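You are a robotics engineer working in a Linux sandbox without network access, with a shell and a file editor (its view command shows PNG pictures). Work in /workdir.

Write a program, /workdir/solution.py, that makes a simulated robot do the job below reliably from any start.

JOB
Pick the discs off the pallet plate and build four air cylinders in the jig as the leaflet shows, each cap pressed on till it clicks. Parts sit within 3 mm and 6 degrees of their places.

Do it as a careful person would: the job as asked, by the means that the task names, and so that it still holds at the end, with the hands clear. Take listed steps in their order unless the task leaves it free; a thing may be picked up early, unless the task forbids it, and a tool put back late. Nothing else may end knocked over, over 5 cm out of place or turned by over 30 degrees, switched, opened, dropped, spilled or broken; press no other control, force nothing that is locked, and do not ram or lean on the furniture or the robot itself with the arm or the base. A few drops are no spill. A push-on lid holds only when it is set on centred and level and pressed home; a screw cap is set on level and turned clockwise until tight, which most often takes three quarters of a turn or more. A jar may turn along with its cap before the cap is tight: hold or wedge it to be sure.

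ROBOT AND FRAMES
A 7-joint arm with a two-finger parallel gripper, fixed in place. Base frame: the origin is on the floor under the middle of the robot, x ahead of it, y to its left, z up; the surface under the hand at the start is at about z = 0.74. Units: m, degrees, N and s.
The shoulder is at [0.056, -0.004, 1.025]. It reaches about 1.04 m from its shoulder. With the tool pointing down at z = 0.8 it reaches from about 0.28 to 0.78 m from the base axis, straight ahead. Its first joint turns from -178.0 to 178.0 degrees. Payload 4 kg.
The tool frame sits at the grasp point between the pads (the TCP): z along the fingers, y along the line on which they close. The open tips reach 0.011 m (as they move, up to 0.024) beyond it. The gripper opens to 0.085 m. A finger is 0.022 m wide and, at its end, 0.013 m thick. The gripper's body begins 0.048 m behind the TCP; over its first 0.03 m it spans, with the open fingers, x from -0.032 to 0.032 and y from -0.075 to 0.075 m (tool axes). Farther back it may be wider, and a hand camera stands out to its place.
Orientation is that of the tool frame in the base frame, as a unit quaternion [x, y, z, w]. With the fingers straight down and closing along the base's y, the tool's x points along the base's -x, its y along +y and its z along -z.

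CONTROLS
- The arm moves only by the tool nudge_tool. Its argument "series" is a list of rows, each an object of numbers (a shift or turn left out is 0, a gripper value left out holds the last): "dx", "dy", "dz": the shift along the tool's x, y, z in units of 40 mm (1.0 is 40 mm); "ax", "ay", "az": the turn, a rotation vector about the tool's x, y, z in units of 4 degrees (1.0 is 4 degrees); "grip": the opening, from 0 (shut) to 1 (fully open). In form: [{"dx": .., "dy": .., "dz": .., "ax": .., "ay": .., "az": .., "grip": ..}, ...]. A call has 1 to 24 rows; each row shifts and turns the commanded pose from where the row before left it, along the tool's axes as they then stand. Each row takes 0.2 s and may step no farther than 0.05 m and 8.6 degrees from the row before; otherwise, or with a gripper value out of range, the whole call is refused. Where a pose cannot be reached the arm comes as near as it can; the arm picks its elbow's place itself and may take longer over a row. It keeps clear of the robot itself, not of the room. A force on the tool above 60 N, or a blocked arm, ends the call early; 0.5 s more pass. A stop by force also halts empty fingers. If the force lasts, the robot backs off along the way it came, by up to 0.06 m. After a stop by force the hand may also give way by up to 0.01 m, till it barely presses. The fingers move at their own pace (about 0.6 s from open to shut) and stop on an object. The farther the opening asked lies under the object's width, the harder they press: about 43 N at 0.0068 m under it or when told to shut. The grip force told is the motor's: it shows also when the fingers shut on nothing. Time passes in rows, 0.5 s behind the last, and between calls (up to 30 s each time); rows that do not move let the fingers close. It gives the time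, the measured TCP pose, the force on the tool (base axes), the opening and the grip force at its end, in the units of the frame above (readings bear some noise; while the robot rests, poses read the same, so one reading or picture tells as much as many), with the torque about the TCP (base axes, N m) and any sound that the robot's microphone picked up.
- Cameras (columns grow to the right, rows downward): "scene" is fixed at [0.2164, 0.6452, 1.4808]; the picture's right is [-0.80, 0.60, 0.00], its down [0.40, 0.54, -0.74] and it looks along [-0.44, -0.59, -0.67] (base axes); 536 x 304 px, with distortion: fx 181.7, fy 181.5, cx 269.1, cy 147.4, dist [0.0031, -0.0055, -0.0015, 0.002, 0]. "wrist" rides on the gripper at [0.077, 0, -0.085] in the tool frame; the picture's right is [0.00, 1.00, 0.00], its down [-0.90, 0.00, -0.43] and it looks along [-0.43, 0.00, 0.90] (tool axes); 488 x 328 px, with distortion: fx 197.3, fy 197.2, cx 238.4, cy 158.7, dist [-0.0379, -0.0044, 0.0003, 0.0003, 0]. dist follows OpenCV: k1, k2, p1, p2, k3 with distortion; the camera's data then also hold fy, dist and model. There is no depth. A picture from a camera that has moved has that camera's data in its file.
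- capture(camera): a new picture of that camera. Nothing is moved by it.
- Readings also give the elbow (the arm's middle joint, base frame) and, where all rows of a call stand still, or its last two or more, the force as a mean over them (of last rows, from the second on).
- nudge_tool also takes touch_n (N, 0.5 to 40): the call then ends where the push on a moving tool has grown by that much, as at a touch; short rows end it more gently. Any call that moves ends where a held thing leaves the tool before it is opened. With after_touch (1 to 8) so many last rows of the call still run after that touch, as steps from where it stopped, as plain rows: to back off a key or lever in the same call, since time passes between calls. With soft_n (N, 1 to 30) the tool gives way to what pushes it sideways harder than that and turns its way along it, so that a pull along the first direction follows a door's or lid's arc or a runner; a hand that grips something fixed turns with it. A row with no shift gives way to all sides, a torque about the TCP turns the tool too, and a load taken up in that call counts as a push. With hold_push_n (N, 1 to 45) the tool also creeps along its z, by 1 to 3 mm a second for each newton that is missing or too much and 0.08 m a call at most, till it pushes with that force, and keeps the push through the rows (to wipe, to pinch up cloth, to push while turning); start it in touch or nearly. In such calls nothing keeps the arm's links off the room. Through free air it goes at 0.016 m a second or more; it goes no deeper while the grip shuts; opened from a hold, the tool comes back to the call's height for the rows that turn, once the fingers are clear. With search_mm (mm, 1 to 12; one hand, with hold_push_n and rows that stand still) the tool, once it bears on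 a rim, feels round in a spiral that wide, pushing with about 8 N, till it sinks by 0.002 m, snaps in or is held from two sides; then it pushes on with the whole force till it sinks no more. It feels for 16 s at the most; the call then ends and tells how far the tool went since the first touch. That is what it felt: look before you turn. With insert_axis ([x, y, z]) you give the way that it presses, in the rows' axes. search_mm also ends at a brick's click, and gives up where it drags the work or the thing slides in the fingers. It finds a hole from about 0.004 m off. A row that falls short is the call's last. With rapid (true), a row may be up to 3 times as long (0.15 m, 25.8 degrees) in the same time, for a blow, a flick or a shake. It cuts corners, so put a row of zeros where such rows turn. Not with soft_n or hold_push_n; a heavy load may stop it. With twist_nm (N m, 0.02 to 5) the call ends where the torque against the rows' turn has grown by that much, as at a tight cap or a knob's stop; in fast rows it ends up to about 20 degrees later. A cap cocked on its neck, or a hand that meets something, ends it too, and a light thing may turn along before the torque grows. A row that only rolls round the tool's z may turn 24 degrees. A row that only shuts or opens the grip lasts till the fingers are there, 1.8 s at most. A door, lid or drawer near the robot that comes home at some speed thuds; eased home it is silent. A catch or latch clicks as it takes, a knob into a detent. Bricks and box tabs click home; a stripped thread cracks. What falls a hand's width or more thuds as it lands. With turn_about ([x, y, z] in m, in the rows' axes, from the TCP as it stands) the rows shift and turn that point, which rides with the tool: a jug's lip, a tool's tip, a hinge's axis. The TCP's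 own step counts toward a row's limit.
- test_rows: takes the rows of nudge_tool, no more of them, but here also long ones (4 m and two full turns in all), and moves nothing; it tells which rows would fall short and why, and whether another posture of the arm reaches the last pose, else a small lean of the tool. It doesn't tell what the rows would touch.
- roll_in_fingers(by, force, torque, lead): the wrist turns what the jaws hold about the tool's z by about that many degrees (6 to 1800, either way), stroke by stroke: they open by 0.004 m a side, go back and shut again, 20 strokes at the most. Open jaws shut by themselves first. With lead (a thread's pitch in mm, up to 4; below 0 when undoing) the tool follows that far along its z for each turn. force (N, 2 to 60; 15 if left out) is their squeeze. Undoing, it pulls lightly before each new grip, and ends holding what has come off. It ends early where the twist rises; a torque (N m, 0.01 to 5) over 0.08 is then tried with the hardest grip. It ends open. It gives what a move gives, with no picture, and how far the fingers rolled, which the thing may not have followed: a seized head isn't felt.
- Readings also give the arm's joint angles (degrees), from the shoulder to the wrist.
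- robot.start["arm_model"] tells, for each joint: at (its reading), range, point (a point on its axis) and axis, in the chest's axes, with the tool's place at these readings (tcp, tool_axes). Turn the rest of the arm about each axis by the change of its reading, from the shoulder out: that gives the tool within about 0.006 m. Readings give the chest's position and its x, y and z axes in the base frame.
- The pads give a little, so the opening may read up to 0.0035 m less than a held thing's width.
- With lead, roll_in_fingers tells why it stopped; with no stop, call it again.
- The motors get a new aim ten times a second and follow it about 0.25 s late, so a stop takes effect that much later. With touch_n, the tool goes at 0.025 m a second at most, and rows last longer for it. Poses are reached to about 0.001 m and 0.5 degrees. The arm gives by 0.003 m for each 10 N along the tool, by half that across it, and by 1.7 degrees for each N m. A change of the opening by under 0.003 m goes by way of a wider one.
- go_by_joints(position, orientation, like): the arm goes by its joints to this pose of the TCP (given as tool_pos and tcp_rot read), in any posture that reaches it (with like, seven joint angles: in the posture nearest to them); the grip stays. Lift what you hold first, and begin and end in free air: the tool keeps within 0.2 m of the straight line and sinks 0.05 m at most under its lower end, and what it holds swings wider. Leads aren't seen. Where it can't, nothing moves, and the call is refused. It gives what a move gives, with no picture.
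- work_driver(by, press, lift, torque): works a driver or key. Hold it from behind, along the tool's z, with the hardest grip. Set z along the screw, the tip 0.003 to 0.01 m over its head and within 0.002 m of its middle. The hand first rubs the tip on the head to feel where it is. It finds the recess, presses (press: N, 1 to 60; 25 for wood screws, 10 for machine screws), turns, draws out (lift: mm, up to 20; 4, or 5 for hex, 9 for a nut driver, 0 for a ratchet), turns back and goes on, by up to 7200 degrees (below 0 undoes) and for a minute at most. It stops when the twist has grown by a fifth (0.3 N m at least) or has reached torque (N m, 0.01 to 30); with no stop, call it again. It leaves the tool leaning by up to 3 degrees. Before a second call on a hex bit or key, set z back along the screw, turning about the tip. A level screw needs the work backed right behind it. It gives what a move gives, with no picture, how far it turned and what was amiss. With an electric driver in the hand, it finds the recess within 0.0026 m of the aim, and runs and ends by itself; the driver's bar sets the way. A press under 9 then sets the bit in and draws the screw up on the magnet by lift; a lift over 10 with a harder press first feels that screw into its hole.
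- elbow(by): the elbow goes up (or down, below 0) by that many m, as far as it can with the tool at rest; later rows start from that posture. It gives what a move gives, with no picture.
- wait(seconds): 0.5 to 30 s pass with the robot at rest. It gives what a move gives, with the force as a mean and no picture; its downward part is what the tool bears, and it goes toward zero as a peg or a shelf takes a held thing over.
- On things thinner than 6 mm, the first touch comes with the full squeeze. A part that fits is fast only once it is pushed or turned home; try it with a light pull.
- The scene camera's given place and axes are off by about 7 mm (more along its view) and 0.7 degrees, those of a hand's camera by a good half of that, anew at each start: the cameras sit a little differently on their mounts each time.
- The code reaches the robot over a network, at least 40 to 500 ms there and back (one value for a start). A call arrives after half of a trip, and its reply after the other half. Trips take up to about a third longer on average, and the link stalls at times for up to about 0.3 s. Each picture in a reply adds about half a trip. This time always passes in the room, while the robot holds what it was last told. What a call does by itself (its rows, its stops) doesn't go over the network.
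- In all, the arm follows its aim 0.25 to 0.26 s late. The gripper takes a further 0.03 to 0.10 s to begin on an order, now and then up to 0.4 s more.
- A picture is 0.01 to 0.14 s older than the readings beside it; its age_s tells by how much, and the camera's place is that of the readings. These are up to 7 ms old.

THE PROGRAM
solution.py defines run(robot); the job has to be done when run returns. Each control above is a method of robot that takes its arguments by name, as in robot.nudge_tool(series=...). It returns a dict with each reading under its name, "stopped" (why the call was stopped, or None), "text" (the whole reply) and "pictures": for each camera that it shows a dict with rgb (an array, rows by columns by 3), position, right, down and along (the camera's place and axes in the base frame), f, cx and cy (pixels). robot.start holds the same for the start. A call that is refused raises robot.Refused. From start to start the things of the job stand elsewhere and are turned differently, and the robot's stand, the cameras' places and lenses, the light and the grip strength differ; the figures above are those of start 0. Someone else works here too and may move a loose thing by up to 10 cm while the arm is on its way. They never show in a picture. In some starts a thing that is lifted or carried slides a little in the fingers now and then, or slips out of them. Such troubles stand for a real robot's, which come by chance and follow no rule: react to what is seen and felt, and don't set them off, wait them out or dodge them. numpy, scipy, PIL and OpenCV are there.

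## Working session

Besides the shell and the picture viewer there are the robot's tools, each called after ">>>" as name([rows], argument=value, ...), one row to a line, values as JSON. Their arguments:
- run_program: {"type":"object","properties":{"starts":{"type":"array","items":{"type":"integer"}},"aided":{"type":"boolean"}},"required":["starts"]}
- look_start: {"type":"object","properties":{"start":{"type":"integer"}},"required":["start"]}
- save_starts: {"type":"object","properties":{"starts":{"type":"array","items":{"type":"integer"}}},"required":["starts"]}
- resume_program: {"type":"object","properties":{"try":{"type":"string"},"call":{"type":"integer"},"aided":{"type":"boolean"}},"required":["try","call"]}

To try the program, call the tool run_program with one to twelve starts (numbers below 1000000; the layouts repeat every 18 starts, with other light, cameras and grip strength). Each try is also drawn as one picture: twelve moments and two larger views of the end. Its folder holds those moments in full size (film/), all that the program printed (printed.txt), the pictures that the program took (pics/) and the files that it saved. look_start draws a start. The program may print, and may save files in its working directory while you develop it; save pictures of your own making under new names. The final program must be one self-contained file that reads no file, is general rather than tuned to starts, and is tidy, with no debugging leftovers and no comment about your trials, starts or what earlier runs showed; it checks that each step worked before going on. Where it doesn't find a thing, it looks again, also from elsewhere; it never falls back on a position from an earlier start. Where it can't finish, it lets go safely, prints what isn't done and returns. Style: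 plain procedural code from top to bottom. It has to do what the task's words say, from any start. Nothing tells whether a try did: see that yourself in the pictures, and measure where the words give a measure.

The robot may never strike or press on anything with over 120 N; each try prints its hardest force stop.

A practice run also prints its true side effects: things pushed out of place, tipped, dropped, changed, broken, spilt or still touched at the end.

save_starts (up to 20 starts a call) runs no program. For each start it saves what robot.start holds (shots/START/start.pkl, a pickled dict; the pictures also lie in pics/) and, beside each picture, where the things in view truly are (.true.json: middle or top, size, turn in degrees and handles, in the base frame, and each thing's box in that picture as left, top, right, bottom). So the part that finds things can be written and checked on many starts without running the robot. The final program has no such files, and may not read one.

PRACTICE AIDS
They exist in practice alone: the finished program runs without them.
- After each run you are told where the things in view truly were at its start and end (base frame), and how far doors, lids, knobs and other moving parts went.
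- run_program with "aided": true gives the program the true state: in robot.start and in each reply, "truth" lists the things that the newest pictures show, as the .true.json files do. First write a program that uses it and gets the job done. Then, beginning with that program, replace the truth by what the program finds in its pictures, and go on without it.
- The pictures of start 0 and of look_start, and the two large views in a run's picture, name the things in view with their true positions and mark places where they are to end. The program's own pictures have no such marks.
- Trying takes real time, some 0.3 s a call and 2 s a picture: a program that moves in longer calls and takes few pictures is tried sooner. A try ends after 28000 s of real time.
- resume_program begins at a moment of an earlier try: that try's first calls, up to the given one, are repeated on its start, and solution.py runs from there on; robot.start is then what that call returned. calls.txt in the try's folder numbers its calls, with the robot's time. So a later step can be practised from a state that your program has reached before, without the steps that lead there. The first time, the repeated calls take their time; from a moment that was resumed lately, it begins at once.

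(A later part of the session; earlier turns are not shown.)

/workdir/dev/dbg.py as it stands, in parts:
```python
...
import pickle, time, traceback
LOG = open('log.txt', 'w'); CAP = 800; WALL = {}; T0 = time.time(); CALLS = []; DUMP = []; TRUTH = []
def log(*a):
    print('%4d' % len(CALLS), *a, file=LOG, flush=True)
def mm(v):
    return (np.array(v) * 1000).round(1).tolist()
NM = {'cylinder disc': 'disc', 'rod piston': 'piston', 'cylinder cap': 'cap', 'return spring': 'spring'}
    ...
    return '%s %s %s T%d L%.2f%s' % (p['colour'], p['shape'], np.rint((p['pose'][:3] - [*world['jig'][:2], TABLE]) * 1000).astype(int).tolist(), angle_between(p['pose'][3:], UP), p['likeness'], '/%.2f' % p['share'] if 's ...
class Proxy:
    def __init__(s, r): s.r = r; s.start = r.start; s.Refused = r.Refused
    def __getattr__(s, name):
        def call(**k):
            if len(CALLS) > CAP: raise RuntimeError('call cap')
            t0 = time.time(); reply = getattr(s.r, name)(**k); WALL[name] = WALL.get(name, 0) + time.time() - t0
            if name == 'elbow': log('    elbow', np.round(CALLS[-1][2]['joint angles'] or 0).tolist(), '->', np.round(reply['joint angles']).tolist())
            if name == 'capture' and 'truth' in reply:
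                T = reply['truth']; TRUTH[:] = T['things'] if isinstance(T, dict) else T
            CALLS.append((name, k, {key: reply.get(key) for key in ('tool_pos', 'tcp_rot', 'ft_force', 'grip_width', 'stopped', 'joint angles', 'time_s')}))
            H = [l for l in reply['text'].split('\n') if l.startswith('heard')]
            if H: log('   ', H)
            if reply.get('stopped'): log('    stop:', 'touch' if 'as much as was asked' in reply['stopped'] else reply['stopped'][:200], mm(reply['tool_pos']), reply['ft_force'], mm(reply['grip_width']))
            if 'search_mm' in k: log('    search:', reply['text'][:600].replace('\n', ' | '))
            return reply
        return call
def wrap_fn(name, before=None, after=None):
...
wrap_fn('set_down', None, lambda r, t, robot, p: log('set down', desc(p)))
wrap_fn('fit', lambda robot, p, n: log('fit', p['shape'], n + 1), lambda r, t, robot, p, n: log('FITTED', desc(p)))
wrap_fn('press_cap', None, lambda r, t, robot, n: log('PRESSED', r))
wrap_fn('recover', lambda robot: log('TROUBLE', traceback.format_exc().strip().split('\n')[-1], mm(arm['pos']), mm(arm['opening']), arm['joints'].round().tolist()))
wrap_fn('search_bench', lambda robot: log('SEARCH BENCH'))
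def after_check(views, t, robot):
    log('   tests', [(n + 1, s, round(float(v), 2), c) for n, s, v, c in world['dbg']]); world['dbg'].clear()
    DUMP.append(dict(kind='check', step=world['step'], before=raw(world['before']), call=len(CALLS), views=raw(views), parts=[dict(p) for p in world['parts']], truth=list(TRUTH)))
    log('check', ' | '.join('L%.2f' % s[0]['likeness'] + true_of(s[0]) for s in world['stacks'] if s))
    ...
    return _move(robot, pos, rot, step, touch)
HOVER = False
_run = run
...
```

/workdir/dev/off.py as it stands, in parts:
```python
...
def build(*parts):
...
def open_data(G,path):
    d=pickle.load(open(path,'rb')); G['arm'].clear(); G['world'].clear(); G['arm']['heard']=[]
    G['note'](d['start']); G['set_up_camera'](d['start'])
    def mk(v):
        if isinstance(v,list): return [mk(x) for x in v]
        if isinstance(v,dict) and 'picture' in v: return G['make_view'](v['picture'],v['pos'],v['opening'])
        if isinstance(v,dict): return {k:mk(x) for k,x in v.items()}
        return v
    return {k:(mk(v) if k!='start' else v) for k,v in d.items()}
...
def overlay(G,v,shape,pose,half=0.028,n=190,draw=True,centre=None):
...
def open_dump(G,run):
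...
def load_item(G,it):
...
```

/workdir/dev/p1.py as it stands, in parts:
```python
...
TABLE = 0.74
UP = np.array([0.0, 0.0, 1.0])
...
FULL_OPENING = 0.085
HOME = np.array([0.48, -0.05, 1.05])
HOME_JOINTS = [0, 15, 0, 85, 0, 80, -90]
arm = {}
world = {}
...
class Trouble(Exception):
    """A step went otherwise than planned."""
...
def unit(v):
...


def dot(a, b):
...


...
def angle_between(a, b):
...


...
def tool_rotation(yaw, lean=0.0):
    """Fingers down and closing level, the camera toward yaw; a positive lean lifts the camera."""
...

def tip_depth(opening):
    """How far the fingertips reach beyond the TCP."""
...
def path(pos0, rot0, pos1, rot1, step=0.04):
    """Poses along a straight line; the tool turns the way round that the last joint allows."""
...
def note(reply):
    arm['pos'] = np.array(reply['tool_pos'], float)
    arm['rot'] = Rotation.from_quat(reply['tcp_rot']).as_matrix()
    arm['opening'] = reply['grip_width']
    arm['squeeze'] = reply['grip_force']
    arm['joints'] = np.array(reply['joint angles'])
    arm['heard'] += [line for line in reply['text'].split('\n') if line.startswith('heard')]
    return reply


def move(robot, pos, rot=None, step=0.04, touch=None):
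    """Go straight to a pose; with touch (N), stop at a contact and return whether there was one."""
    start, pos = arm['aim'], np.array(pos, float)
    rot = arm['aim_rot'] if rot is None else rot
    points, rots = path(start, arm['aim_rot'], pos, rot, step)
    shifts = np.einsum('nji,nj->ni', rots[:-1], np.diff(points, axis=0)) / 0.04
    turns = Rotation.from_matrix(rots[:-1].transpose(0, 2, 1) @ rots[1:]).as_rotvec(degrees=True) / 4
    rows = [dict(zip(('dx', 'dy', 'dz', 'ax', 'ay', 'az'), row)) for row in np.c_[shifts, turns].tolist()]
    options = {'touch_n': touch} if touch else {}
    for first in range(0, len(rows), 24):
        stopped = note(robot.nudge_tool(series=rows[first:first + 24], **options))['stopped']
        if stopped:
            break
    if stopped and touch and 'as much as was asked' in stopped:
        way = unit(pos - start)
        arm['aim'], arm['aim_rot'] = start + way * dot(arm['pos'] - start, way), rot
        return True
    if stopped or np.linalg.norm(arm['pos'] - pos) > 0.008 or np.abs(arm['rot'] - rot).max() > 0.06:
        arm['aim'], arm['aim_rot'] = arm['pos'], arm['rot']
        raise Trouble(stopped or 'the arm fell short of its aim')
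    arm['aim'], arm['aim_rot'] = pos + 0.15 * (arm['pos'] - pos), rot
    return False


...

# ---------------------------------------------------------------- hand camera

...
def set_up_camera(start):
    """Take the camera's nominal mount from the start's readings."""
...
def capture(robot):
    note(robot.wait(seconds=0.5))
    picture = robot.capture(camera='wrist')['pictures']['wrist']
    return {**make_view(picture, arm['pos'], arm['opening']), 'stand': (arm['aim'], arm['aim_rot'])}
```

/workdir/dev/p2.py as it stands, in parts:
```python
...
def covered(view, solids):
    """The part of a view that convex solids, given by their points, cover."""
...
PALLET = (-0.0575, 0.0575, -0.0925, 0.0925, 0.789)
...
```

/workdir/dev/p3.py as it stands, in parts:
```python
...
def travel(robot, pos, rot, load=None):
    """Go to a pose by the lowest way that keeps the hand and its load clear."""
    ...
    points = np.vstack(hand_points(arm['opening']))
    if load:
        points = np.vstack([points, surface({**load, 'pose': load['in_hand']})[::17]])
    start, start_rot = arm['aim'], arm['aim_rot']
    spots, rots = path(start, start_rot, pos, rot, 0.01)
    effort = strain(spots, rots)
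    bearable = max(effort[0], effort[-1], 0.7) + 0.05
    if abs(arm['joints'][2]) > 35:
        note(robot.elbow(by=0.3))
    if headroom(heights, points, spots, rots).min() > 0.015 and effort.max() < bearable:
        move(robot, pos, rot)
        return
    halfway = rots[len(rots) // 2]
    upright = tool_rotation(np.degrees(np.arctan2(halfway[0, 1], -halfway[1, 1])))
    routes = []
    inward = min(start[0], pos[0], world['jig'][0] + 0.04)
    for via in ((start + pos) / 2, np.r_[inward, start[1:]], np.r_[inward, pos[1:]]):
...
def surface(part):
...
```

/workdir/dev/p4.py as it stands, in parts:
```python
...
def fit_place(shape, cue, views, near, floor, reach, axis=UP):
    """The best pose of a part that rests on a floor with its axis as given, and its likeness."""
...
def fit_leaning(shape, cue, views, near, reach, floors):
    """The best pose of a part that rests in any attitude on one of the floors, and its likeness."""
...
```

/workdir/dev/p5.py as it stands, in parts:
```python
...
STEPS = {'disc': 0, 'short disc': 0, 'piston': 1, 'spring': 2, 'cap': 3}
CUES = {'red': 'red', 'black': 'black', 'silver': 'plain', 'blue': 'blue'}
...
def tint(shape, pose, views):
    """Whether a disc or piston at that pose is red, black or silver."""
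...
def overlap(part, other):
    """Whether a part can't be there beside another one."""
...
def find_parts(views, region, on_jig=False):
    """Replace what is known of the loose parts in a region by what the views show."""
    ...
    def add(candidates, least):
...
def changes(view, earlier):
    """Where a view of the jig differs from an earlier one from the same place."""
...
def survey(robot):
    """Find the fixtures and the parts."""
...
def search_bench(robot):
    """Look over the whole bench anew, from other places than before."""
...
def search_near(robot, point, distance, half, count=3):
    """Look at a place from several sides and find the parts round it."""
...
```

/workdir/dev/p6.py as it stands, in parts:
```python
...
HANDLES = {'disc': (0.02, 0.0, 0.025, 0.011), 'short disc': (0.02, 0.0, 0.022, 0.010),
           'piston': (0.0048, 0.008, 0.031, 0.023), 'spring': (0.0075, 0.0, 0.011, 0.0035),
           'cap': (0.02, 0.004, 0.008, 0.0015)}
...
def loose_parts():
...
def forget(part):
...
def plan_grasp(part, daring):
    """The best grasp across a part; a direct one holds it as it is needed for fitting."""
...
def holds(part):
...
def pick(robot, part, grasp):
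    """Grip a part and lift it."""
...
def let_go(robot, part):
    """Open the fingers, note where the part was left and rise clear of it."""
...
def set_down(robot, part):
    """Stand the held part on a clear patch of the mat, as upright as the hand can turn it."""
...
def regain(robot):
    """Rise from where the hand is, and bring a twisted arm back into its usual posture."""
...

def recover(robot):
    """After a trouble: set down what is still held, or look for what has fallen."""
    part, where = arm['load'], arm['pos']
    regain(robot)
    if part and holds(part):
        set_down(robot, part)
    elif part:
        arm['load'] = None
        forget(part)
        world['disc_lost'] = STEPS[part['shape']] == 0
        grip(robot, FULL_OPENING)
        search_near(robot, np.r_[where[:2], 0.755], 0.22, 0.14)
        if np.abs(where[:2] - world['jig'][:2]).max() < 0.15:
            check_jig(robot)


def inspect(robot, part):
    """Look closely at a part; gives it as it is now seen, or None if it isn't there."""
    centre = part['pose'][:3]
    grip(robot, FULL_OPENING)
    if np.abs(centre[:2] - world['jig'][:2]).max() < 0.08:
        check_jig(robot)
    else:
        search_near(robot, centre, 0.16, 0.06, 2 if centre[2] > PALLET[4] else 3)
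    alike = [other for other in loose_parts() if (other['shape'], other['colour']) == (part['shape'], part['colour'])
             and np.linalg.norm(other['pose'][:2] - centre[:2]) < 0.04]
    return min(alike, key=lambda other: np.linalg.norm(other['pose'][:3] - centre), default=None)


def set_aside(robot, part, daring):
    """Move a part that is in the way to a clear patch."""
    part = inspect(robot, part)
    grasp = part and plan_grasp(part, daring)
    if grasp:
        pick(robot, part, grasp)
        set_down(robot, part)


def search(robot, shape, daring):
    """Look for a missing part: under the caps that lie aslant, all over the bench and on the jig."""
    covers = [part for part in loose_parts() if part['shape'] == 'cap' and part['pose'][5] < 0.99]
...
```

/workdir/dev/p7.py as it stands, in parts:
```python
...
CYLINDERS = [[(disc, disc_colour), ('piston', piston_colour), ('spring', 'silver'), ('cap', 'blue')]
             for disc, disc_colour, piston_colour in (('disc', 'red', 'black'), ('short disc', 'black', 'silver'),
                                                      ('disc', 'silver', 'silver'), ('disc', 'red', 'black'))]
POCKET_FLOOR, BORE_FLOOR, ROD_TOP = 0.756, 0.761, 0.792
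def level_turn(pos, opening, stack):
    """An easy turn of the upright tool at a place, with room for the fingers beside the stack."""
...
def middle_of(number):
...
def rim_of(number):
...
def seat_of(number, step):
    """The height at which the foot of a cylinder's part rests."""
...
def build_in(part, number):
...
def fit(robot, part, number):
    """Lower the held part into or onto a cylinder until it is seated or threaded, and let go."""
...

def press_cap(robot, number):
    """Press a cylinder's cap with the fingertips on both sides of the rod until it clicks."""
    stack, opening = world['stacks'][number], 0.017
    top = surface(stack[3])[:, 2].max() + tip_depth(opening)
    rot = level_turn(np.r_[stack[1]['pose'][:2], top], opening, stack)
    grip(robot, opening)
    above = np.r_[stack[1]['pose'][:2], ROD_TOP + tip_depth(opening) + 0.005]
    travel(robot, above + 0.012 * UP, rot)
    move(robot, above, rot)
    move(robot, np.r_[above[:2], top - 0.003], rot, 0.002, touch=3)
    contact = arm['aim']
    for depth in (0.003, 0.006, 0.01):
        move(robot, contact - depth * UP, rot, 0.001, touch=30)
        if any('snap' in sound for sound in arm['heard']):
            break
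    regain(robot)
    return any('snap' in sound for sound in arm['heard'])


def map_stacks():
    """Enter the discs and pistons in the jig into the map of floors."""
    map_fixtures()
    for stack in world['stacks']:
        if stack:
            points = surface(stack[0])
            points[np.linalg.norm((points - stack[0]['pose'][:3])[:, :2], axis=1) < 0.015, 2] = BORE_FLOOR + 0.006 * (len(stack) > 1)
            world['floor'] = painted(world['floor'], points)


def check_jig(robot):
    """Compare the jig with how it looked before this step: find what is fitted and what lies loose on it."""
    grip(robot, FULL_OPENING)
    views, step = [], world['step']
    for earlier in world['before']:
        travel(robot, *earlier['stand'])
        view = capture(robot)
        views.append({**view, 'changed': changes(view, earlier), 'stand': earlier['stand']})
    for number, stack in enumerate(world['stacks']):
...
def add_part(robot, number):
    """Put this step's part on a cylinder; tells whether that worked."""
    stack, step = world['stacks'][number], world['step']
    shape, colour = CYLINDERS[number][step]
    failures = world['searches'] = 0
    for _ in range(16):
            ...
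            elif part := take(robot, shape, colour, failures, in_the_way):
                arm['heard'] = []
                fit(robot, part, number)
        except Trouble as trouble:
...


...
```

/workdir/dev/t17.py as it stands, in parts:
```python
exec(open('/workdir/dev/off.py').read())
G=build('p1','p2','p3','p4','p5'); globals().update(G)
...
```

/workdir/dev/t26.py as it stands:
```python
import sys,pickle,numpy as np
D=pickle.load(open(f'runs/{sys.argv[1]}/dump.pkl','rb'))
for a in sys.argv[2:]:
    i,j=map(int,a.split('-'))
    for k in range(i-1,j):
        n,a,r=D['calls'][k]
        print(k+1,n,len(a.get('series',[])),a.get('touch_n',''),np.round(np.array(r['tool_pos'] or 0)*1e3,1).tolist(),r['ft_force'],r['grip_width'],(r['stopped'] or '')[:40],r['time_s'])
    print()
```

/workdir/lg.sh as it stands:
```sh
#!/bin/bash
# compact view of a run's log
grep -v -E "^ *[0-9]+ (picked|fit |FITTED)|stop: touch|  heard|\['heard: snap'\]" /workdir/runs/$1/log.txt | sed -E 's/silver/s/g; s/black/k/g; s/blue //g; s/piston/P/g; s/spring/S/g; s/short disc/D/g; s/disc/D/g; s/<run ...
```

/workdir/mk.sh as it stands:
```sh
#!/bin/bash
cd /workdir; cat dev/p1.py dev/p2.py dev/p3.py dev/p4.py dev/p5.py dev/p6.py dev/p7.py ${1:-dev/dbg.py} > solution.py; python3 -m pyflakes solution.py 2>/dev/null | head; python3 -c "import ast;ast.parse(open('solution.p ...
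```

```bash
cd /workdir; for r in 021_start27 021_start34; do grep -E "EXP|TROUB|END|Error|heard" runs/$r/log.txt | cut -c1-220 | sed 's/, /,/g'; done
```

```text
 169 EXP pocket 1 cap4 placed 833.1 [0.4,-0.6,0.3] [('disc',[0.756,0.781],0,-90.0),('cap',[0.778,0.786],0,126.0)]
 173     ['heard: snap']
 176 EXP    [(777.8,0.5),(777.1,4.6)]
 178 EXP pressed True 858.2 [-0.4,1.0,0.1] [('disc',[0.756,0.781],0,-90.0),('cap',[0.777,0.785],0,126.0)]
 202 EXP pocket 2 cap1 placed 831.2 [-0.3,-1.3,0.2] [('disc',[0.756,0.778],0,-93.0),('cap',[0.776,0.784],0,-175.0)]
 206     ['heard: snap']
 209 EXP    [(777.0,3.9),(776.8,12.8)]
 211 EXP pressed True 854.4 [-0.3,-0.6,1.5] [('disc',[0.756,0.778],0,-93.0),('cap',[0.777,0.785],0,-175.0)]
 236 EXP pocket 3 cap2 placed 832.6 [-0.5,-0.2,0.3] [('disc',[0.756,0.781],0,-105.0),('cap',[0.778,0.786],0,82.0)]
 240     ['heard: snap']
 243 EXP    [(777.9,0.1),(776.9,4.6)]
 245 EXP pressed True 856.9 [-0.5,0.3,1.2] [('disc',[0.756,0.781],0,-105.0),('cap',[0.777,0.785],0,82.0)]
 268 EXP pocket 4 cap3 placed 832.9 [-0.3,-0.5,0.0] [('disc',[0.756,0.781],0,-90.0),('cap',[0.778,0.786],0,-59.0)]
 273     ['heard: snap']
 275 EXP    [(778.3,-0.2),(776.9,5.2)]
 277 EXP pressed True 857.0 [0.4,0.6,0.3] [('disc',[0.756,0.781],0,-90.0),('cap',[0.777,0.785],0,-59.0)]
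 284 EXP lifted 1 tips 781.7 w 39.6 808.6 [0.3,0.0,0.2] [('disc',[0.76,0.786],0,-90.0),('cap',[0.781,0.79],0,126.0)]
 290 EXP back 854.1 [-0.2,0.3,-0.1] [('disc',[0.756,0.781],0,-90.0),('cap',[0.777,0.785],0,126.0)]
 297 EXP lifted 2 tips 779.1 w 39.6 806.2 [-1.2,0.0,-0.7] [('disc',[0.76,0.783],0,-93.0),('cap',[0.781,0.79],0,-175.0)]
 303 EXP back 851.4 [-0.3,-0.1,0.3] [('disc',[0.756,0.778],0,-93.0),('cap',[0.777,0.785],0,-175.0)]
 310 EXP lifted 3 tips 781.1 w 39.7 807.5 [1.1,-0.9,-0.8] [('disc',[0.76,0.785],0,-105.0),('cap',[0.78,0.789],0,82.0)]
 316 EXP back 854.4 [0.4,0.4,0.6] [('disc',[0.756,0.781],0,-105.0),('cap',[0.777,0.785],0,82.0)]
 323 EXP lifted 4 tips 781.3 w 39.9 807.5 [0.3,-0.3,0.3] [('disc',[0.759,0.785],0,-89.0),('cap',[0.78,0.789],0,-58.0)]
 329 EXP back 853.6 [-0.1,0.4,-0.7] [('disc',[0.756,0.782],2,-89.0),('cap',[0.777,0.786],2,-58.0)]
 329 END cpu 63 time None wall 425 {'go_by_joints': (6,1),'nudge_tool': (249,207),'wait': (42,58),'capture': (62,58),'elbow': (5,5)}
 194 EXP pocket 1 cap2 placed 831.6 [-0.7,0.1,-0.6] [('disc',[0.756,0.781],0,-105.0),('cap',[0.778,0.786],0,-52.0)]
 199     ['heard: snap']
 201 EXP    [(778.3,0.5),(776.9,3.3)]
 203 EXP pressed True 857.4 [0.0,-0.1,-0.8] [('disc',[0.756,0.781],0,-105.0),('cap',[0.777,0.785],0,-52.0)]
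 226 EXP pocket 2 cap4 placed 830.6 [0.2,0.4,-0.4] [('disc',[0.756,0.778],0,-91.0),('cap',[0.776,0.784],0,-22.0)]
 231     ['heard: snap']
 233 EXP    [(775.7,0.8),(775.4,8.3)]
 235 EXP pressed True 854.9 [-0.2,0.4,-0.1] [('disc',[0.756,0.778],0,-91.0),('cap',[0.777,0.785],0,-22.0)]
 260 EXP pocket 3 cap3 placed 833.1 [0.3,-0.2,1.6] [('disc',[0.756,0.781],0,-96.0),('cap',[0.778,0.786],0,145.0)]
 264     ['heard: snap']
 267 EXP    [(778.4,0.3),(778.3,6.0)]
 269 EXP pressed True 857.2 [0.8,0.2,0.3] [('disc',[0.756,0.781],0,-96.0),('cap',[0.778,0.786],0,145.0)]
 286 END cpu 74 time 495.8 wall 408 {'go_by_joints': (2,1),'nudge_tool': (229,168),'wait': (38,54),'capture': (58,54),'elbow': (9,9)}
```

```bash
cd /workdir && ./lg.sh 021_start34 250 | grep -v -E "elbow|tests|check|EXP" | head -40; python3 dev/t26.py 021_start34 278-286
```

```text
  25 calibrate True [2.8,0.2,-0.8,-4.4,4.7,-3.1] [499.4,69.8] -0.26 [33.    0.08]
  60 find 17views 19s: red D [10,187,59] L0.64 | k D [72,187,57] L0.57 | red D [10,314,59] L0.54 | s D [72,314,59] L0.33 | cap [-29,-202,12] L0.50 | cap [20,-289,12] L0.48 | cap [83,-385,4] L0.46 | cap [129,-79,4] L0.46 | k P [-153,45,16] L0.46/0.77 
  67 find 2views 0s: red D [10,188,59] L0.48
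  67 grasp red D [10,188,59] L0.48 err[0.2,0.6,0.5] -> cost 0.0 d1 bite 11.0 open 54 yaw 135 lean 0
  87 find 2views 0s: k D [72,187,57] L0.35
  87 grasp k D [72,187,57] L0.35 err[0.1,-0.0,0.0] -> cost 0.0 d1 bite 11.0 open 54 yaw -29 lean 0
 105 find 2views 0s: s D [72,312,59] L0.22
 105 grasp s D [72,312,59] L0.22 err[0.7,-0.9,0.5] -> cost 0.2 d1 bite 11.0 open 54 yaw 127 lean 0
 124 find 2views 0s: red D [10,313,59] L0.46
 124 grasp red D [10,313,59] L0.46 err[0.8,0.2,0.5] -> cost 0.0 d1 bite 11.0 open 54 yaw -29 lean 0
 158 find 3views 1s: cap [114,-20,4] L0.25
 168 find 3views 3s: cap [113,-20,4] L0.40 | s P [114,-159,24] L0.25/0.42
 179 find 3views 1s: cap [114,-20,4] L0.42
 179 grasp cap [114,-20,4] L0.42 err[0.1,-0.2,0.0] -> cost 0.4 d1 bite 6.5 open 54 yaw -14 lean 0
 201 PRESSED True
 215 find 3views 1s: cap [-29,-202,12] L0.44
 215 grasp cap [-29,-202,12] L0.44 err[0.1,0.4,0.0] -> cost 0.0 d1 bite 6.5 open 54 yaw 90 lean 0
 233 PRESSED True
 246 find 3views 2s: s S [-13,-349,14] L0.38/0.72 | cap [20,-289,12] L0.43
 246 grasp cap [20,-289,12] L0.43 err[0.5,-0.3,0.0] -> cost 0.1 d1 bite 6.5 open 54 yaw -135 lean 0
 267 PRESSED True
 279 find 3views 3s: cap [83,-385,6] T7 L0.44
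 279 grasp cap [83,-385,6] T7 L0.44 err[-0.5,-0.5,-0.2] T8 -> cost 1.6 d1 bite 6.4 open 54 yaw 86 lean 7
 286     stop: stopped in row 1: the held thing left the tool; the commanded pose is now the measured one [583.5,-322.2,818.2] [-0.3,-1.0,-0.4] 32.6
 286 Traceback (most recent call last):
  File "solution.py",line 1385,in run
    _run(Proxy(robot))
    ~~~~^^^^^^^^^^^^^^
  File "solution.py",line 1438,in _run
    for n,k in enumerate(order): trial(robot,n,cap(k),'pocket %d cap%d' % (n + 1,k + 1))
                                  ~~~~~^^^^^^^^^^^^^^^^^^^^^^^^^^^^^^^^^^^^^^^^^^^^^^^^^^^^^^
  File "solution.py",line 1406,in trial
    fit(robot,held,number)
    ~~~^^^^^^^^^^^^^^^^^^^^^
  File "solution.py",line 1346,in w
    t = time.process_time(); r = fn(*a,**k)
                                 ~~^^^^^^^^^
  File "solution.py",line 1190,in fit
    travel(robot,origin + (entry + 0.016) * UP,rot,part)
    ~~~~~~^^^^^^^^^^^^^^^^^^^^^^^^^^^^^^^^^^^^^^^^^^^^^^^^^
278 wait 0  [582.8, -306.0, 803.4] [-0.5, 0.7, -0.3] 0.0853  480.1
279 capture 0  0.0 None None  None
280 nudge_tool 1  [582.8, -306.0, 803.4] [0.5, -0.2, 0.9] 0.0541  486.8
281 nudge_tool 4  [583.1, -322.6, 789.6] [-0.1, -0.3, -0.6] 0.0541  488.5
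282 nudge_tool 8 3 [582.4, -322.6, 765.7] [-0.8, 0.2, -0.6] 0.0541  490.8
283 nudge_tool 1  [583.5, -322.3, 765.9] [0.9, -0.3, -0.2] 0.0396  492.4
284 nudge_tool 2  [583.3, -322.2, 786.1] [0.2, 0.2, -1.1] 0.0396  493.4
285 nudge_tool 1  [583.4, -322.7, 818.7] [0.2, -0.2, 1.1] 0.0326  494.9
286 nudge_tool 5  [583.5, -322.2, 818.2] [-0.3, -1.0, -0.4] 0.0326 stopped in row 1: the held thing left th 495.8
```

```bash
cd /workdir && cat > dev/t28.py <<'E'
import sys; sys.path.insert(0,'dev')
from off import *
import cv2
rows=[]
for run in sys.argv[1:]:
    G=build('p1','p2','p3','p4','p5','p6','p7')
    D=open_dump(G,run); J=G['world']['jig']
    for it in D['dump']:
        if it['kind']!='check': continue
        V=load_item(G,it); B=[G['make_view'](v['picture'],v['pos'],v['opening']) for v in it['before']]
        for v,b in zip(V,B): v['changed']=G['changes'](v,b)
        step=it['step']; o=[]
        for n,p in enumerate(G['placed'](G['POCKETS'],J)):
            shape,colour=G['CYLINDERS'][n][step]
            ds=[q for q in it['parts'] if q.get('built')==n]
            if len(ds)<step: continue
            mid=ds[0]['pose'][:2] if ds and step else p[:2]
            pose,val=G['fit_place'](shape,'changed',V,mid,G['seat_of'](n,step),0.002)
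            there=any(shape.split()[-1] in t['name'].split()[-1] and np.linalg.norm(t['centre'][:2]-p[:2])<0.005 for t in it['truth'])
            o.append('%s%.2f %s'%('+' if there else '-',val,G['tint'](shape,pose,V)[:1] if step<2 else ''))
            if step==2 and len(rows)<12: rows.append(np.vstack([np.hstack([overlay(G,v,shape,pose,0.022,100,False) for v in V]+[overlay(G,{**v,'rgb':np.uint8(np.dstack([v['changed']]*3)*255)},shape,pose,0.022,100,False) for v in V])]))
        print(run,it['call'],'step',step,' '.join(o))
if len(rows)%2: rows.append(rows[0]*0)
cv2.imwrite('v/a.png',np.hstack([np.vstack(rows[::2]),np.vstack(rows[1::2])])[...,::-1])
E
python3 dev/t28.py 017_start22 017_start48 018_start21 018_start50
```

```text
017_start22 144 step 0 +0.52 r +0.53 b +0.26 s +0.53 r
017_start22 285 step 1 +0.25 b +0.32 s +0.21 s +0.25 b
017_start22 394 step 2 +0.42  +0.42  +0.26  +0.37 
017_start22 550 step 3 +0.37  +0.33  +0.34  +0.39 
017_start48 147 step 0 +0.53 r +0.55 b +0.30 s +0.54 r
017_start48 280 step 1 +0.25 b +0.33 s -0.09 b -0.18 r
017_start48 380 step 1 +0.26 b +0.32 s +0.20 s +0.28 b
017_start48 565 step 2 +0.43  +0.42  +0.23  +0.43 
017_start48 749 step 3 +0.43  +0.39  +0.37  +0.41 
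018_start21 93 step 0 -0.07 s +0.53 b -0.03 s --0.02 s
018_start21 174 step 1 +0.36 s
018_start21 230 step 2 +0.40 
018_start21 610 step 3 +0.43 
018_start50 74 step 0 -0.07 s -0.03 s --0.01 s -0.06 s
018_start50 116 step 0 -0.07 s -0.03 s --0.01 s +0.37 r
018_start50 127 step 0 -0.06 s -0.02 s --0.02 s +0.36 r
018_start50 211 step 1 +0.20 b
018_start50 246 step 2 +0.38 
018_start50 639 step 3 +0.43 
```

View /workdir/v/a.png

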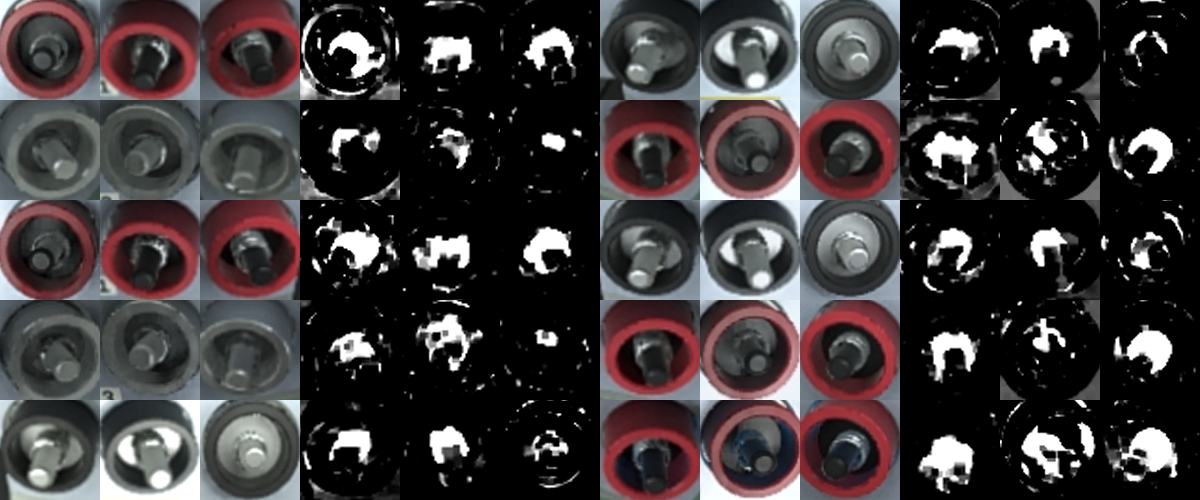

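```bash
cd /workdir && grep -h "tests \[(" runs/01[6-9]*/log.txt runs/02*/log.txt | cut -c1-200
```

```text
 280    tests [(3, 'piston', 0.09, 'black'), (4, 'piston', 0.18, 'red')]
  93    tests [(1, 'disc', 0.07, 'silver'), (3, 'disc', 0.03, 'silver'), (4, 'disc', -0.02, 'silver')]
  74    tests [(1, 'disc', 0.07, 'silver'), (2, 'short disc', 0.04, 'silver'), (3, 'disc', -0.01, 'silver'), (4, 'disc', 0.05, 'silver')]
 116    tests [(1, 'disc', 0.07, 'silver'), (2, 'short disc', 0.03, 'silver'), (3, 'disc', -0.01, 'silver'), (4, 'disc', 0.37, 'red')]
 127    tests [(1, 'disc', 0.06, 'silver'), (2, 'short disc', 0.02, 'silver'), (3, 'disc', -0.02, 'silver')]
 109    tests [(3, 'disc', -0.0, 'silver'), (4, 'disc', -0.01, 'silver')]
 145    tests [(1, 'piston', 0.12, 'red')]
 109    tests [(3, 'disc', -0.01, 'silver'), (4, 'disc', -0.02, 'silver')]
 109    tests [(3, 'disc', -0.0, 'silver'), (4, 'disc', -0.01, 'silver')]
 108    tests [(3, 'disc', -0.01, 'silver'), (4, 'disc', -0.02, 'silver')]
```

```bash
cd /workdir && python3 - <<'E'
s=open('dev/t28.py').read()
s=s.replace("            o.append('%s%.2f %s'%('+' if there else '-',val,","""            pts=G['surface']({'shape':shape,'pose':pose}); core=pts[np.linalg.norm(pts[:,:2]-pose[:2],axis=1)<(0.0049 if shape=='piston' else 1)]
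            if shape=='piston': core=core[core[:,2]>0.775]
            sh=[v['changed'][G['covered'](v,[core[::7]])>0].mean() for v in V]
            o.append('%s%.2f/%.2f %s'%('Y' if there else 'n',val,np.mean(sh),""")
open('dev/t28.py','w').write(s)
E
python3 dev/t28.py 017_start22 017_start48 018_start21 018_start50 020_start27 021_start27 021_start34
```

```text
017_start22 144 step 0 Y0.52/0.94 r Y0.53/0.94 b Y0.26/0.77 s Y0.53/0.96 r
017_start22 285 step 1 Y0.25/0.92 b Y0.32/0.90 s Y0.21/0.82 s Y0.25/0.92 b
017_start22 394 step 2 Y0.42/0.53  Y0.42/0.32  Y0.26/0.24  Y0.37/0.48 
017_start22 550 step 3 Y0.37/0.92  Y0.33/0.91  Y0.34/0.86  Y0.39/0.93 
017_start48 147 step 0 Y0.53/0.93 r Y0.55/0.94 b Y0.30/0.76 s Y0.54/0.94 r
017_start48 280 step 1 Y0.25/0.86 b Y0.33/0.91 s n0.09/0.03 b n0.18/0.02 r
017_start48 380 step 1 Y0.26/0.91 b Y0.32/0.89 s Y0.20/0.83 s Y0.28/0.90 b
017_start48 565 step 2 Y0.43/0.53  Y0.42/0.37  Y0.23/0.31  Y0.43/0.47 
017_start48 749 step 3 Y0.43/0.90  Y0.39/0.88  Y0.37/0.86  Y0.41/0.90 
018_start21 93 step 0 n0.07/0.08 s Y0.53/0.95 b n0.03/0.01 s n-0.02/0.00 s
018_start21 174 step 1 Y0.36/0.91 s
018_start21 230 step 2 Y0.40/0.35 
018_start21 610 step 3 Y0.43/0.85 
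018_start50 74 step 0 n0.07/0.12 s n0.03/0.01 s n-0.01/0.01 s n0.06/0.02 s
018_start50 116 step 0 n0.07/0.00 s n0.03/0.00 s n-0.01/0.00 s Y0.37/0.98 r
018_start50 127 step 0 n0.06/0.01 s n0.02/0.00 s n-0.02/0.00 s Y0.36/0.98 r
018_start50 211 step 1 Y0.20/0.98 b
018_start50 246 step 2 Y0.38/0.63 
018_start50 639 step 3 Y0.43/0.91 
020_start27 109 step 0 Y0.49/0.92 r Y0.53/0.94 b n-0.00/0.02 s n-0.01/0.07 s
021_start27 145 step 0 Y0.51/0.92 r Y0.50/0.95 b Y0.29/0.77 s Y0.52/0.94 r
021_start34 146 step 0 Y0.47/0.91 r Y0.53/0.94 b Y0.25/0.75 s Y0.53/0.94 r
```

```bash
cd /workdir && cp -r dev /tmp/dev_bak1 && python3 - <<'E'
s=open('dev/p1.py').read()
a=s.index("def move(robot"); b=s.index("# ---------------------------------------------------------------- hand camera")
s=s[:a]+'''def act(robot, control, **arguments):
    try:
        return note(getattr(robot, control)(**arguments))
    except robot.Refused as refusal:
        raise Trouble(str(refusal)) from refusal


def move(robot, pos, rot=None, step=0.04, touch=None):
    """Go straight to a pose; with touch (N), stop at a contact and return whether there was one."""
    start, pos = arm['aim'], np.array(pos, float)
    rot = arm['aim_rot'] if rot is None else rot
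    points, rots = path(start, arm['aim_rot'], pos, rot, step)
    shifts = np.einsum('nji,nj->ni', rots[:-1], np.diff(points, axis=0)) / 0.04
    turns = Rotation.from_matrix(rots[:-1].transpose(0, 2, 1) @ rots[1:]).as_rotvec(degrees=True) / 4
    rows = [dict(zip(('dx', 'dy', 'dz', 'ax', 'ay', 'az'), row)) for row in np.c_[shifts, turns].tolist()]
    options = {'touch_n': touch} if touch else {}
    for first in range(0, len(rows), 24):
        stopped = act(robot, 'nudge_tool', series=rows[first:first + 24], **options)['stopped']
        if stopped:
            break
    if stopped and touch and 'as much as was asked' in stopped:
        way = unit(pos - start)
        arm['aim'], arm['aim_rot'] = start + way * dot(arm['pos'] - start, way), rot
        return True
    if stopped or np.linalg.norm(arm['pos'] - pos) > 0.008 or np.abs(arm['rot'] - rot).max() > 0.06:
        arm['aim'], arm['aim_rot'] = arm['pos'], arm['rot']
        raise Trouble(stopped or 'the arm fell short of its aim')
    arm['aim'], arm['aim_rot'] = pos + 0.15 * np.clip(arm['pos'] - pos, -0.002, 0.002), rot
    return False


def grip(robot, opening):
    act(robot, 'nudge_tool', series=[{'grip': float(np.clip(opening / FULL_OPENING, 0, 1))}])


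def go_home(robot):
    """Go by the joints to a high pose with the elbow up, which also fixes the commanded pose."""
    rot = tool_rotation(-90)
    act(robot, 'go_by_joints', position=HOME.tolist(), orientation=Rotation.from_matrix(rot).as_quat().tolist(),
        like=HOME_JOINTS)
    arm['aim'], arm['aim_rot'] = HOME, rot


'''+s[b:]
s=s.replace("""    arm['squeeze'] = reply['grip_force']
""","").replace("""    arm['heard'] += [line for line in reply['text'].split('\\n') if line.startswith('heard')]
""","""    arm['clicks'] += sum(line.startswith('heard') and 'snap' in line for line in reply['text'].split('\\n'))
""").replace("note(robot.wait(seconds=0.5))","act(robot, 'wait', seconds=0.5)")
open('dev/p1.py','w').write(s)

s=open('dev/p3.py').read()
s=s.replace("note(robot.elbow(by=0.3))","act(robot, 'elbow', by=0.3)")
open('dev/p3.py','w').write(s)

s=open('dev/p6.py').read()
a=s.index("def recover(robot)")
s=s[:a]+'''def recover(robot):
    """After a trouble: set down what is still held, or look for what has fallen."""
    part, where = arm['load'], arm['pos']
    regain(robot)
    if part and holds(part):
        set_down(robot, part)
    elif part:
        arm['load'] = None
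        forget(part)
        world['disc_lost'] = STEPS[part['shape']] == 0
        grip(robot, FULL_OPENING)
        search_near(robot, np.r_[where[:2], 0.755], 0.22, 0.14)
        if np.abs(where[:2] - world['jig'][:2]).max() < 0.15:
            check_jig(robot)


def promise(part):
    """How likely a part is to be what it seems, after the vain tries at its place."""
    return part['likeness'] - 0.1 * sum(np.linalg.norm(part['pose'][:2] - spot) < 0.008 for spot in world['vain'])


def inspect(robot, part):
    """Look closely at a part; gives it as it is now seen, or None if it isn't there."""
    centre = part['pose'][:3]
    grip(robot, FULL_OPENING)
    if np.abs(centre[:2] - world['jig'][:2]).max() < 0.08:
        check_jig(robot)
    else:
        search_near(robot, centre, 0.16, 0.06, 2 if centre[2] > PALLET[4] else 3)
    alike = [other for other in loose_parts() if (other['shape'], other['colour']) == (part['shape'], part['colour'])
             and np.linalg.norm(other['pose'][:2] - centre[:2]) < 0.04]
    if not alike:
        world['vain'].append(centre[:2])
    return min(alike, key=lambda other: np.linalg.norm(other['pose'][:3] - centre), default=None)


def lift(robot, part, daring):
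    """Pick a part up; gives the grasp, or None if the fingers have no room."""
    world['vain'].append(part['pose'][:2])
    grasp = plan_grasp(part, daring)
    if grasp:
        pick(robot, part, grasp)
        world['vain'].pop()
    return grasp


def set_aside(robot, part, daring):
    """Move a part that is in the way to a clear patch."""
    part = inspect(robot, part)
    if part and lift(robot, part, daring):
        set_down(robot, part)


def search(robot, shape, daring):
    """Look for a missing part: under the caps that lie aslant, all over the bench and on the jig."""
    covers = [part for part in loose_parts() if part['shape'] == 'cap' and part['pose'][5] < 0.99]
    world['searches'] += 1
    world['disc_lost'] = STEPS[shape] == 0
    if shape == 'spring' and covers and world['searches'] > 1:
        place = covers[0]['pose'][:3].copy()
        set_aside(robot, covers[0], daring)
        search_near(robot, place, 0.16, 0.06)
    else:
        grip(robot, FULL_OPENING)
        search_bench(robot)
        check_jig(robot)


def take(robot, shape, colour, daring, first):
    """Try to get a part of that kind into the hand, held for fitting; gives it, or None if more has to be done."""
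    part = max((part for part in first or loose_parts() if (part['shape'], part['colour']) == (shape, colour)),
               key=promise, default=None)
    if not part or promise(part) < 0:
        search(robot, shape, daring)
        return None
    last_seen = part['pose'][:3]
    part = inspect(robot, part)
    if not part:
        search_near(robot, last_seen, 0.23, 0.13)
        return None
    grasp = lift(robot, part, daring)
    if grasp and grasp['direct']:
        return part
    if grasp:
        set_down(robot, part)
    else:
        others = [other for other in loose_parts() if other is not part]
        set_aside(robot, min(others, key=lambda other: np.linalg.norm(other['pose'][:3] - last_seen), default=part), daring)
    return None
'''
open('dev/p6.py','w').write(s)

s=open('dev/p7.py').read()
a=s.index("def press_cap(robot"); b=s.index("def map_stacks")
s=s[:a]+'''def press_cap(robot, number):
    """Press a cylinder's cap with the fingertips on both sides of the rod; tells whether it clicked and stays home."""
    stack, opening = world['stacks'][number], 0.017
    home = np.r_[stack[1]['pose'][:2], surface(stack[3])[:, 2].max() + tip_depth(opening)]
    rot = level_turn(home, opening, stack)
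    grip(robot, opening)
    travel(robot, home + 0.028 * UP, rot)
    move(robot, home + 0.016 * UP, rot)
    if move(robot, home + 0.004 * UP, rot, 0.002, touch=3):
        home = arm['aim']
    for depth in (0.005, 0.005, 0.006, 0.006):
        earlier = arm['clicks']
        move(robot, home - depth * UP, rot, 0.0015)
        move(robot, home + 0.004 * UP, rot, 0.005)
        if 0 < earlier == arm['clicks']:
            break
    regain(robot)
    return arm['clicks'] > 0


'''+s[b:]
a=s.index("def check_jig(robot")
s=s[:a]+'''def take_out(number):
    """Count a cylinder's topmost part as loose again."""
    part = world['stacks'][number].pop()
    del part['built']
    return part


def judge_seat(views, number):
    """Enter whether the views show this step's part in its seat on a cylinder."""
    stack, step = world['stacks'][number], world['step']
    shape, colour = CYLINDERS[number][step]
    pose, value = fit_place(shape, 'changed', views, middle_of(number), seat_of(number, step), 0.002)
    part = {'shape': shape, 'colour': colour, 'pose': pose, 'likeness': value}
    evidence = value + np.mean([view['changed'][covered(view, [surface(part)[::7]]) > 0].mean() for view in views]) / 2
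    world['dbg'].append((number, shape, len(stack) > step, value, evidence, tint(shape, pose, views)))
    if len(stack) > step and evidence < 0.2:
        forget(take_out(number))
    elif len(stack) == step and evidence > 0.33 and (step > 1 or tint(shape, pose, views) == colour):
        other, better = fit_leaning(shape, 'changed', views, pose, 0.01, np.arange(seat_of(number, step), ROD_TOP, 0.003))
        world['dbg'].append((number, 'other', False, better, angle_between(other[3:], UP), np.round(other[:3] - pose[:3], 3).tolist()))
        if better < value + 0.05 or (abs(other[5]) > 0.98 and np.linalg.norm(other[:3] - pose[:3]) < 0.004):
            world['parts'] = [loose for loose in world['parts'] if not overlap(part, loose)] + [part]
            build_in(part, number)


def check_jig(robot):
    """Compare the jig with how it looked before this step: find what is fitted and what lies loose on it."""
    grip(robot, FULL_OPENING)
    views, step = [], world['step']
    for earlier in world['before']:
        travel(robot, *earlier['stand'])
        view = capture(robot)
        views.append({**view, 'changed': changes(view, earlier), 'stand': earlier['stand']})
    for number, stack in enumerate(world['stacks']):
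        judge_seat(views, number)
        if 0 < len(stack) < 4:
            disc = stack[0]
            disc['pose'], disc['likeness'] = fit_place(disc['shape'], CUES[disc['colour']], views, disc['pose'], POCKET_FLOOR, 0.003)
            for part in stack[1:]:
                part['pose'][:2] = disc['pose'][:2]
    map_stacks()
    done = [np.vstack([surface(part)[::7] for part in stack]) for stack in world['stacks'] if len(stack) > step]
    for view in views:
        view['odd'] = np.where(covered(view, world['pieces']['jig'] + [surface(part)[::7] for part in world['parts'] if 'built' in part]),
                               view['changed'] * (1 - cv2.dilate(covered(view, done), np.ones((5, 5)))), view['odd'])
    if len(done) < 4:
        find_parts(views, (world['jig'][:2] - 0.095, world['jig'][:2] + 0.095), on_jig=True)
    return views


def finished(number):
    """Whether this step is done on a cylinder."""
    stack = world['stacks'][number]
    return len(stack) > world['step'] and (len(stack) < 4 or 'clicked' in stack[3])


def advance(robot, number, daring):
    """Do the next thing that this step needs on a cylinder."""
    stack, step = world['stacks'][number], world['step']
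    shape, colour = CYLINDERS[number][step]
    in_the_way = [part for part in loose_parts()
                  if np.linalg.norm(part['pose'][:2] - middle_of(number)) < 0.041 and promise(part) > 0.15]
    if in_the_way and (len(stack) > step or (in_the_way[0]['shape'], in_the_way[0]['colour']) != (shape, colour)):
        set_aside(robot, in_the_way[0], daring)
    elif len(stack) == step:
        if part := take(robot, shape, colour, daring, in_the_way):
            fit(robot, part, number)
    elif press_cap(robot, number):
        stack[3]['clicked'] = True
    elif lift(robot, cap := take_out(number), daring):
        set_down(robot, cap)


def add_part(robot, number):
    """Put this step's part on a cylinder, trying again after troubles."""
    troubles = world['searches'] = arm['clicks'] = 0
    troubled = False
    for _ in range(20):
        if finished(number) or world['searches'] > 3:
            return
        try:
            if troubled:
                recover(robot)
            else:
                advance(robot, number, troubles)
            troubled = False
        except Trouble as trouble:
            print(f'cylinder {number + 1}, {CYLINDERS[number][world["step"]][0]}: {trouble}')
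            troubles, troubled = troubles + 1, True


def do_step(robot):
    """Do one step of the leaflet on all cylinders and see that it is done."""
    for _ in range(3):
        for number in range(len(CYLINDERS)):
            add_part(robot, number)
            if arm['load']:
                raise Trouble('a part could not be set down')
        try:
            views = check_jig(robot)
        except Trouble:
            regain(robot)
            continue
        if all(map(finished, range(len(CYLINDERS)))):
            world['before'] = views
            return
    raise Trouble('a step could not be finished')


def withdraw(robot):
    """Put down what is still held and take the hand clear of the work."""
    if arm['load']:
        with suppress(Trouble):
            move(robot, np.r_[arm['aim'][:2], TABLE + 0.025], step=0.003, touch=3)
        with suppress(Trouble):
            let_go(robot, arm['load'])
    with suppress(Trouble):
        regain(robot)


def run(robot):
    arm.update(clicks=0, load=None)
    world.update(parts=[], stacks=[[] for _ in CYLINDERS], vain=[], disc_lost=False, dbg=[])
    note(robot.start)
    arm['aim'], arm['aim_rot'] = arm['pos'], arm['rot']
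    set_up_camera(robot.start)
    try:
        go_home(robot)
        survey(robot)
        for step in range(4):
            world['step'] = step
            do_step(robot)
        print('All four cylinders are built.')
    except Trouble as trouble:
        print(f'Stopped: {trouble}.')
        for number, (stack, wanted) in enumerate(zip(world['stacks'], CYLINDERS), 1):
            missing = [shape for shape, _ in wanted[len(stack):]] + ['pressing the cap'] * ('clicked' not in (stack or [{}])[-1])
            if missing:
                print(f'Not done on cylinder {number}: {", ".join(missing)}.')
    withdraw(robot)
'''
open('dev/p7.py','w').write(s)

s=open('dev/dbg.py').read()
s=s.replace("""    log('   tests', [(n + 1, s, round(float(v), 2), c) for n, s, v, c in world['dbg']]); world['dbg'].clear()""",
"""    log('   tests', ' '.join('%d%s%s %.2f/%.2f %s' % (n + 1, s[:2], '*' * b, v, e, c[0] if isinstance(c, str) else c) for n, s, b, v, e, c in world['dbg'])); world['dbg'].clear()""")
s=s.replace("""lambda robot: log('TROUBLE', traceback.format_exc().strip().split('\\n')[-1], mm""","""lambda robot: log('TROUBLE', LAST[-1][:60], mm""")
s=s.replace("def mm(v):","""LAST = ['']
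_print = print
def print(*a, **k):
    if 'file' not in k: LAST.append(str(a[0])); log('PRINT', str(a[0])[:90])
    if 'file' in k or not str(a[0]).startswith('cylinder'): _print(*a, **k)
def mm(v):""")
s=s.replace("wrap_fn('press_cap', None, lambda r, t, robot, n: log('PRESSED', r))",
"wrap_fn('press_cap', None, lambda r, t, robot, n: log('PRESSED', r, arm['clicks'], [(mm(c[2]['tool_pos'][2] - tip_depth(0.017) - 0.008), c[2]['ft_force'][2]) for c in CALLS[-9:] if c[2]['ft_force'] and c[2]['ft_force'][2] > 3]))")
s=s.replace("""            t0 = time.time(); reply = getattr(s.r, name)(**k);""","""            t0 = time.time(); reply = inject(s.r, name, k) or getattr(s.r, name)(**k);""")
s=s.replace("class Proxy:","""DROPS = 0.0; DROP = {'plan': None, 'done': set()}; drng = np.random.default_rng(int(time.time() * 1000) % 100000)
def inject(r, name, k):
    p = arm.get('load')
    if name != 'nudge_tool' or not p or DROP['plan'] is None or 'dx' not in k['series'][0]: return None
    pos, rot = arm['pos'].copy(), arm['rot'].copy()
    for i, row in enumerate(k['series']):
        pos = pos + rot @ np.array([row['dx'], row['dy'], row['dz']]) * 0.04
        rot = rot @ Rotation.from_rotvec(np.array([row['ax'], row['ay'], row['az']]) * 4, degrees=True).as_matrix()
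        if np.linalg.norm(pos[:2] - DROP['plan'][0]) <= DROP['plan'][1]:
            w = 2 * HANDLES[p['shape']][0]; DROP['plan'] = None
            rows = [dict(x) for x in k['series'][:i + 1]]
            rows[max(i - 1, 0)]['grip'] = (w + 0.004) / 0.085
            r.nudge_tool(series=rows + [{}])
            reply = r.nudge_tool(series=[{'grip': (w - 0.0075) / 0.085}])
            log('INJECTED DROP', p['colour'], p['shape'], np.rint((np.array(reply['tool_pos']) - [*world['jig'][:2], TABLE]) * 1000).tolist())
            return {**reply, 'stopped': 'the held thing left the tool (injected)'}
def plan_drop(robot, p, n):
    log('fit', p['shape'], n + 1); DROP['plan'] = None
    if (world['step'], n) not in DROP['done'] and drng.random() < DROPS:
        DROP['done'].add((world['step'], n)); d = np.linalg.norm(arm['pos'][:2] - middle_of(n))
        DROP['plan'] = middle_of(n), max(d * drng.random() ** 2.5, 0.004)
class Proxy:""")
s=s.replace("wrap_fn('fit', lambda robot, p, n: log('fit', p['shape'], n + 1),","wrap_fn('fit', plan_drop,")
s=s.replace("CAP = 800","CAP = 1300")
s=s.replace("""        _run(Proxy(robot))
""","""        robot = Proxy(robot); _run(robot)
        if PULL:
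            for n in range(4):
                if len(world['stacks'][n]) == 4: pull(robot, n)
""").replace("HOVER = False","""HOVER = False; PULL = True
def pull(robot, number):
    grip(robot, 0.047); c = middle_of(number)
    rot = level_turn(np.r_[c, 0.8], 0.047, world['stacks'][number]); z = rim_of(number) + 0.001 + tip_depth(0.04)
    travel(robot, np.r_[c, z + 0.03], rot); move(robot, np.r_[c, z], rot, 0.003, touch=3)
    grip(robot, 0.036); tag = 'tips %.1f w %s' % ((arm['pos'][2] - tip_depth(0.04)) * 1e3, mm(arm['opening']))
    move(robot, np.r_[c, z + 0.003], rot, 0.001); capture(robot)
    log('PULL', number + 1, tag, [(t['name'].split()[1], t['foot_top_z'][0]) for t in TRUTH if t['name'] in NM and np.linalg.norm(t['centre'][:2] - c) < 0.02])
    move(robot, np.r_[c, z], rot, 0.002); grip(robot, 0.052); regain(robot)""")
open('dev/dbg.py','w').write(s)
s=open('dev/off.py').read().replace("G['arm']['heard']=[]","G['arm']['clicks']=0"); open('dev/off.py','w').write(s)
s=open('dev/p7.py').read().replace("                arm['heard'] = []\n",""); open('dev/p7.py','w').write(s)
E
grep -n "heard\|'tried'" dev/p?.py; sed -i 's/DROPS = 0.0;/DROPS = 0.45;/' dev/dbg.py; ./mk.sh
```

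```text
dev/p1.py:112:    arm['clicks'] += sum(line.startswith('heard') and 'snap' in line for line in reply['text'].split('\n'))
```

```bash
cd /workdir && python3 - <<'E'
s=open('dev/p7.py').read()
s=s.replace("""    regain(robot)
    return arm['clicks'] > 0
""","""    regain(robot)
    clicks, arm['clicks'] = arm['clicks'], 0
    return clicks > 0
""").replace("troubles = world['searches'] = arm['clicks'] = 0","troubles = world['searches'] = 0")
open('dev/p7.py','w').write(s)
s=open('dev/dbg.py').read()
s=s.replace("log('PRESSED', r, arm['clicks'], ","log('PRESSED', r, sum('snap' in l for l in HEARD), ").replace("            if H: log('   ', H)","            if H: log('   ', H); HEARD.extend(H)").replace("LAST = ['']","LAST = ['']; HEARD = []")
open('dev/dbg.py','w').write(s)
E
cat > lg.sh <<'E'
#!/bin/bash
# compact view of a run's log
grep -v -E "^ *[0-9]+ (picked|fit |FITTED|PRINT cyl|check)|stop: touch|\['heard: snap'\]|elbow|stop: .*held thing" /workdir/runs/$1/log.txt | sed -E 's/silver/s/g; s/black/k/g; s/blue //g; s/piston/P/g; s/spring/S/g; s/short disc/D/g; s/disc/D/g; s/<run_path>.Trouble: //; s/, /,/g; s/ direct / d/; s/ roll 0//; s/ \([0-9.]+s\)//; s/ T0 / /g; s/ open [0-9]+//; s/ lean 0//; s/cylinder /c/; s/views [0-9]+s:/v/; s/INJECTED //; s/\.0([],])/\1/g; s/the held thing left the tool/LEFT/; s/stopped in row [0-9]+: //' | cut -c1-${2:-200}
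E
./mk.sh
```

```text
(no output)
```

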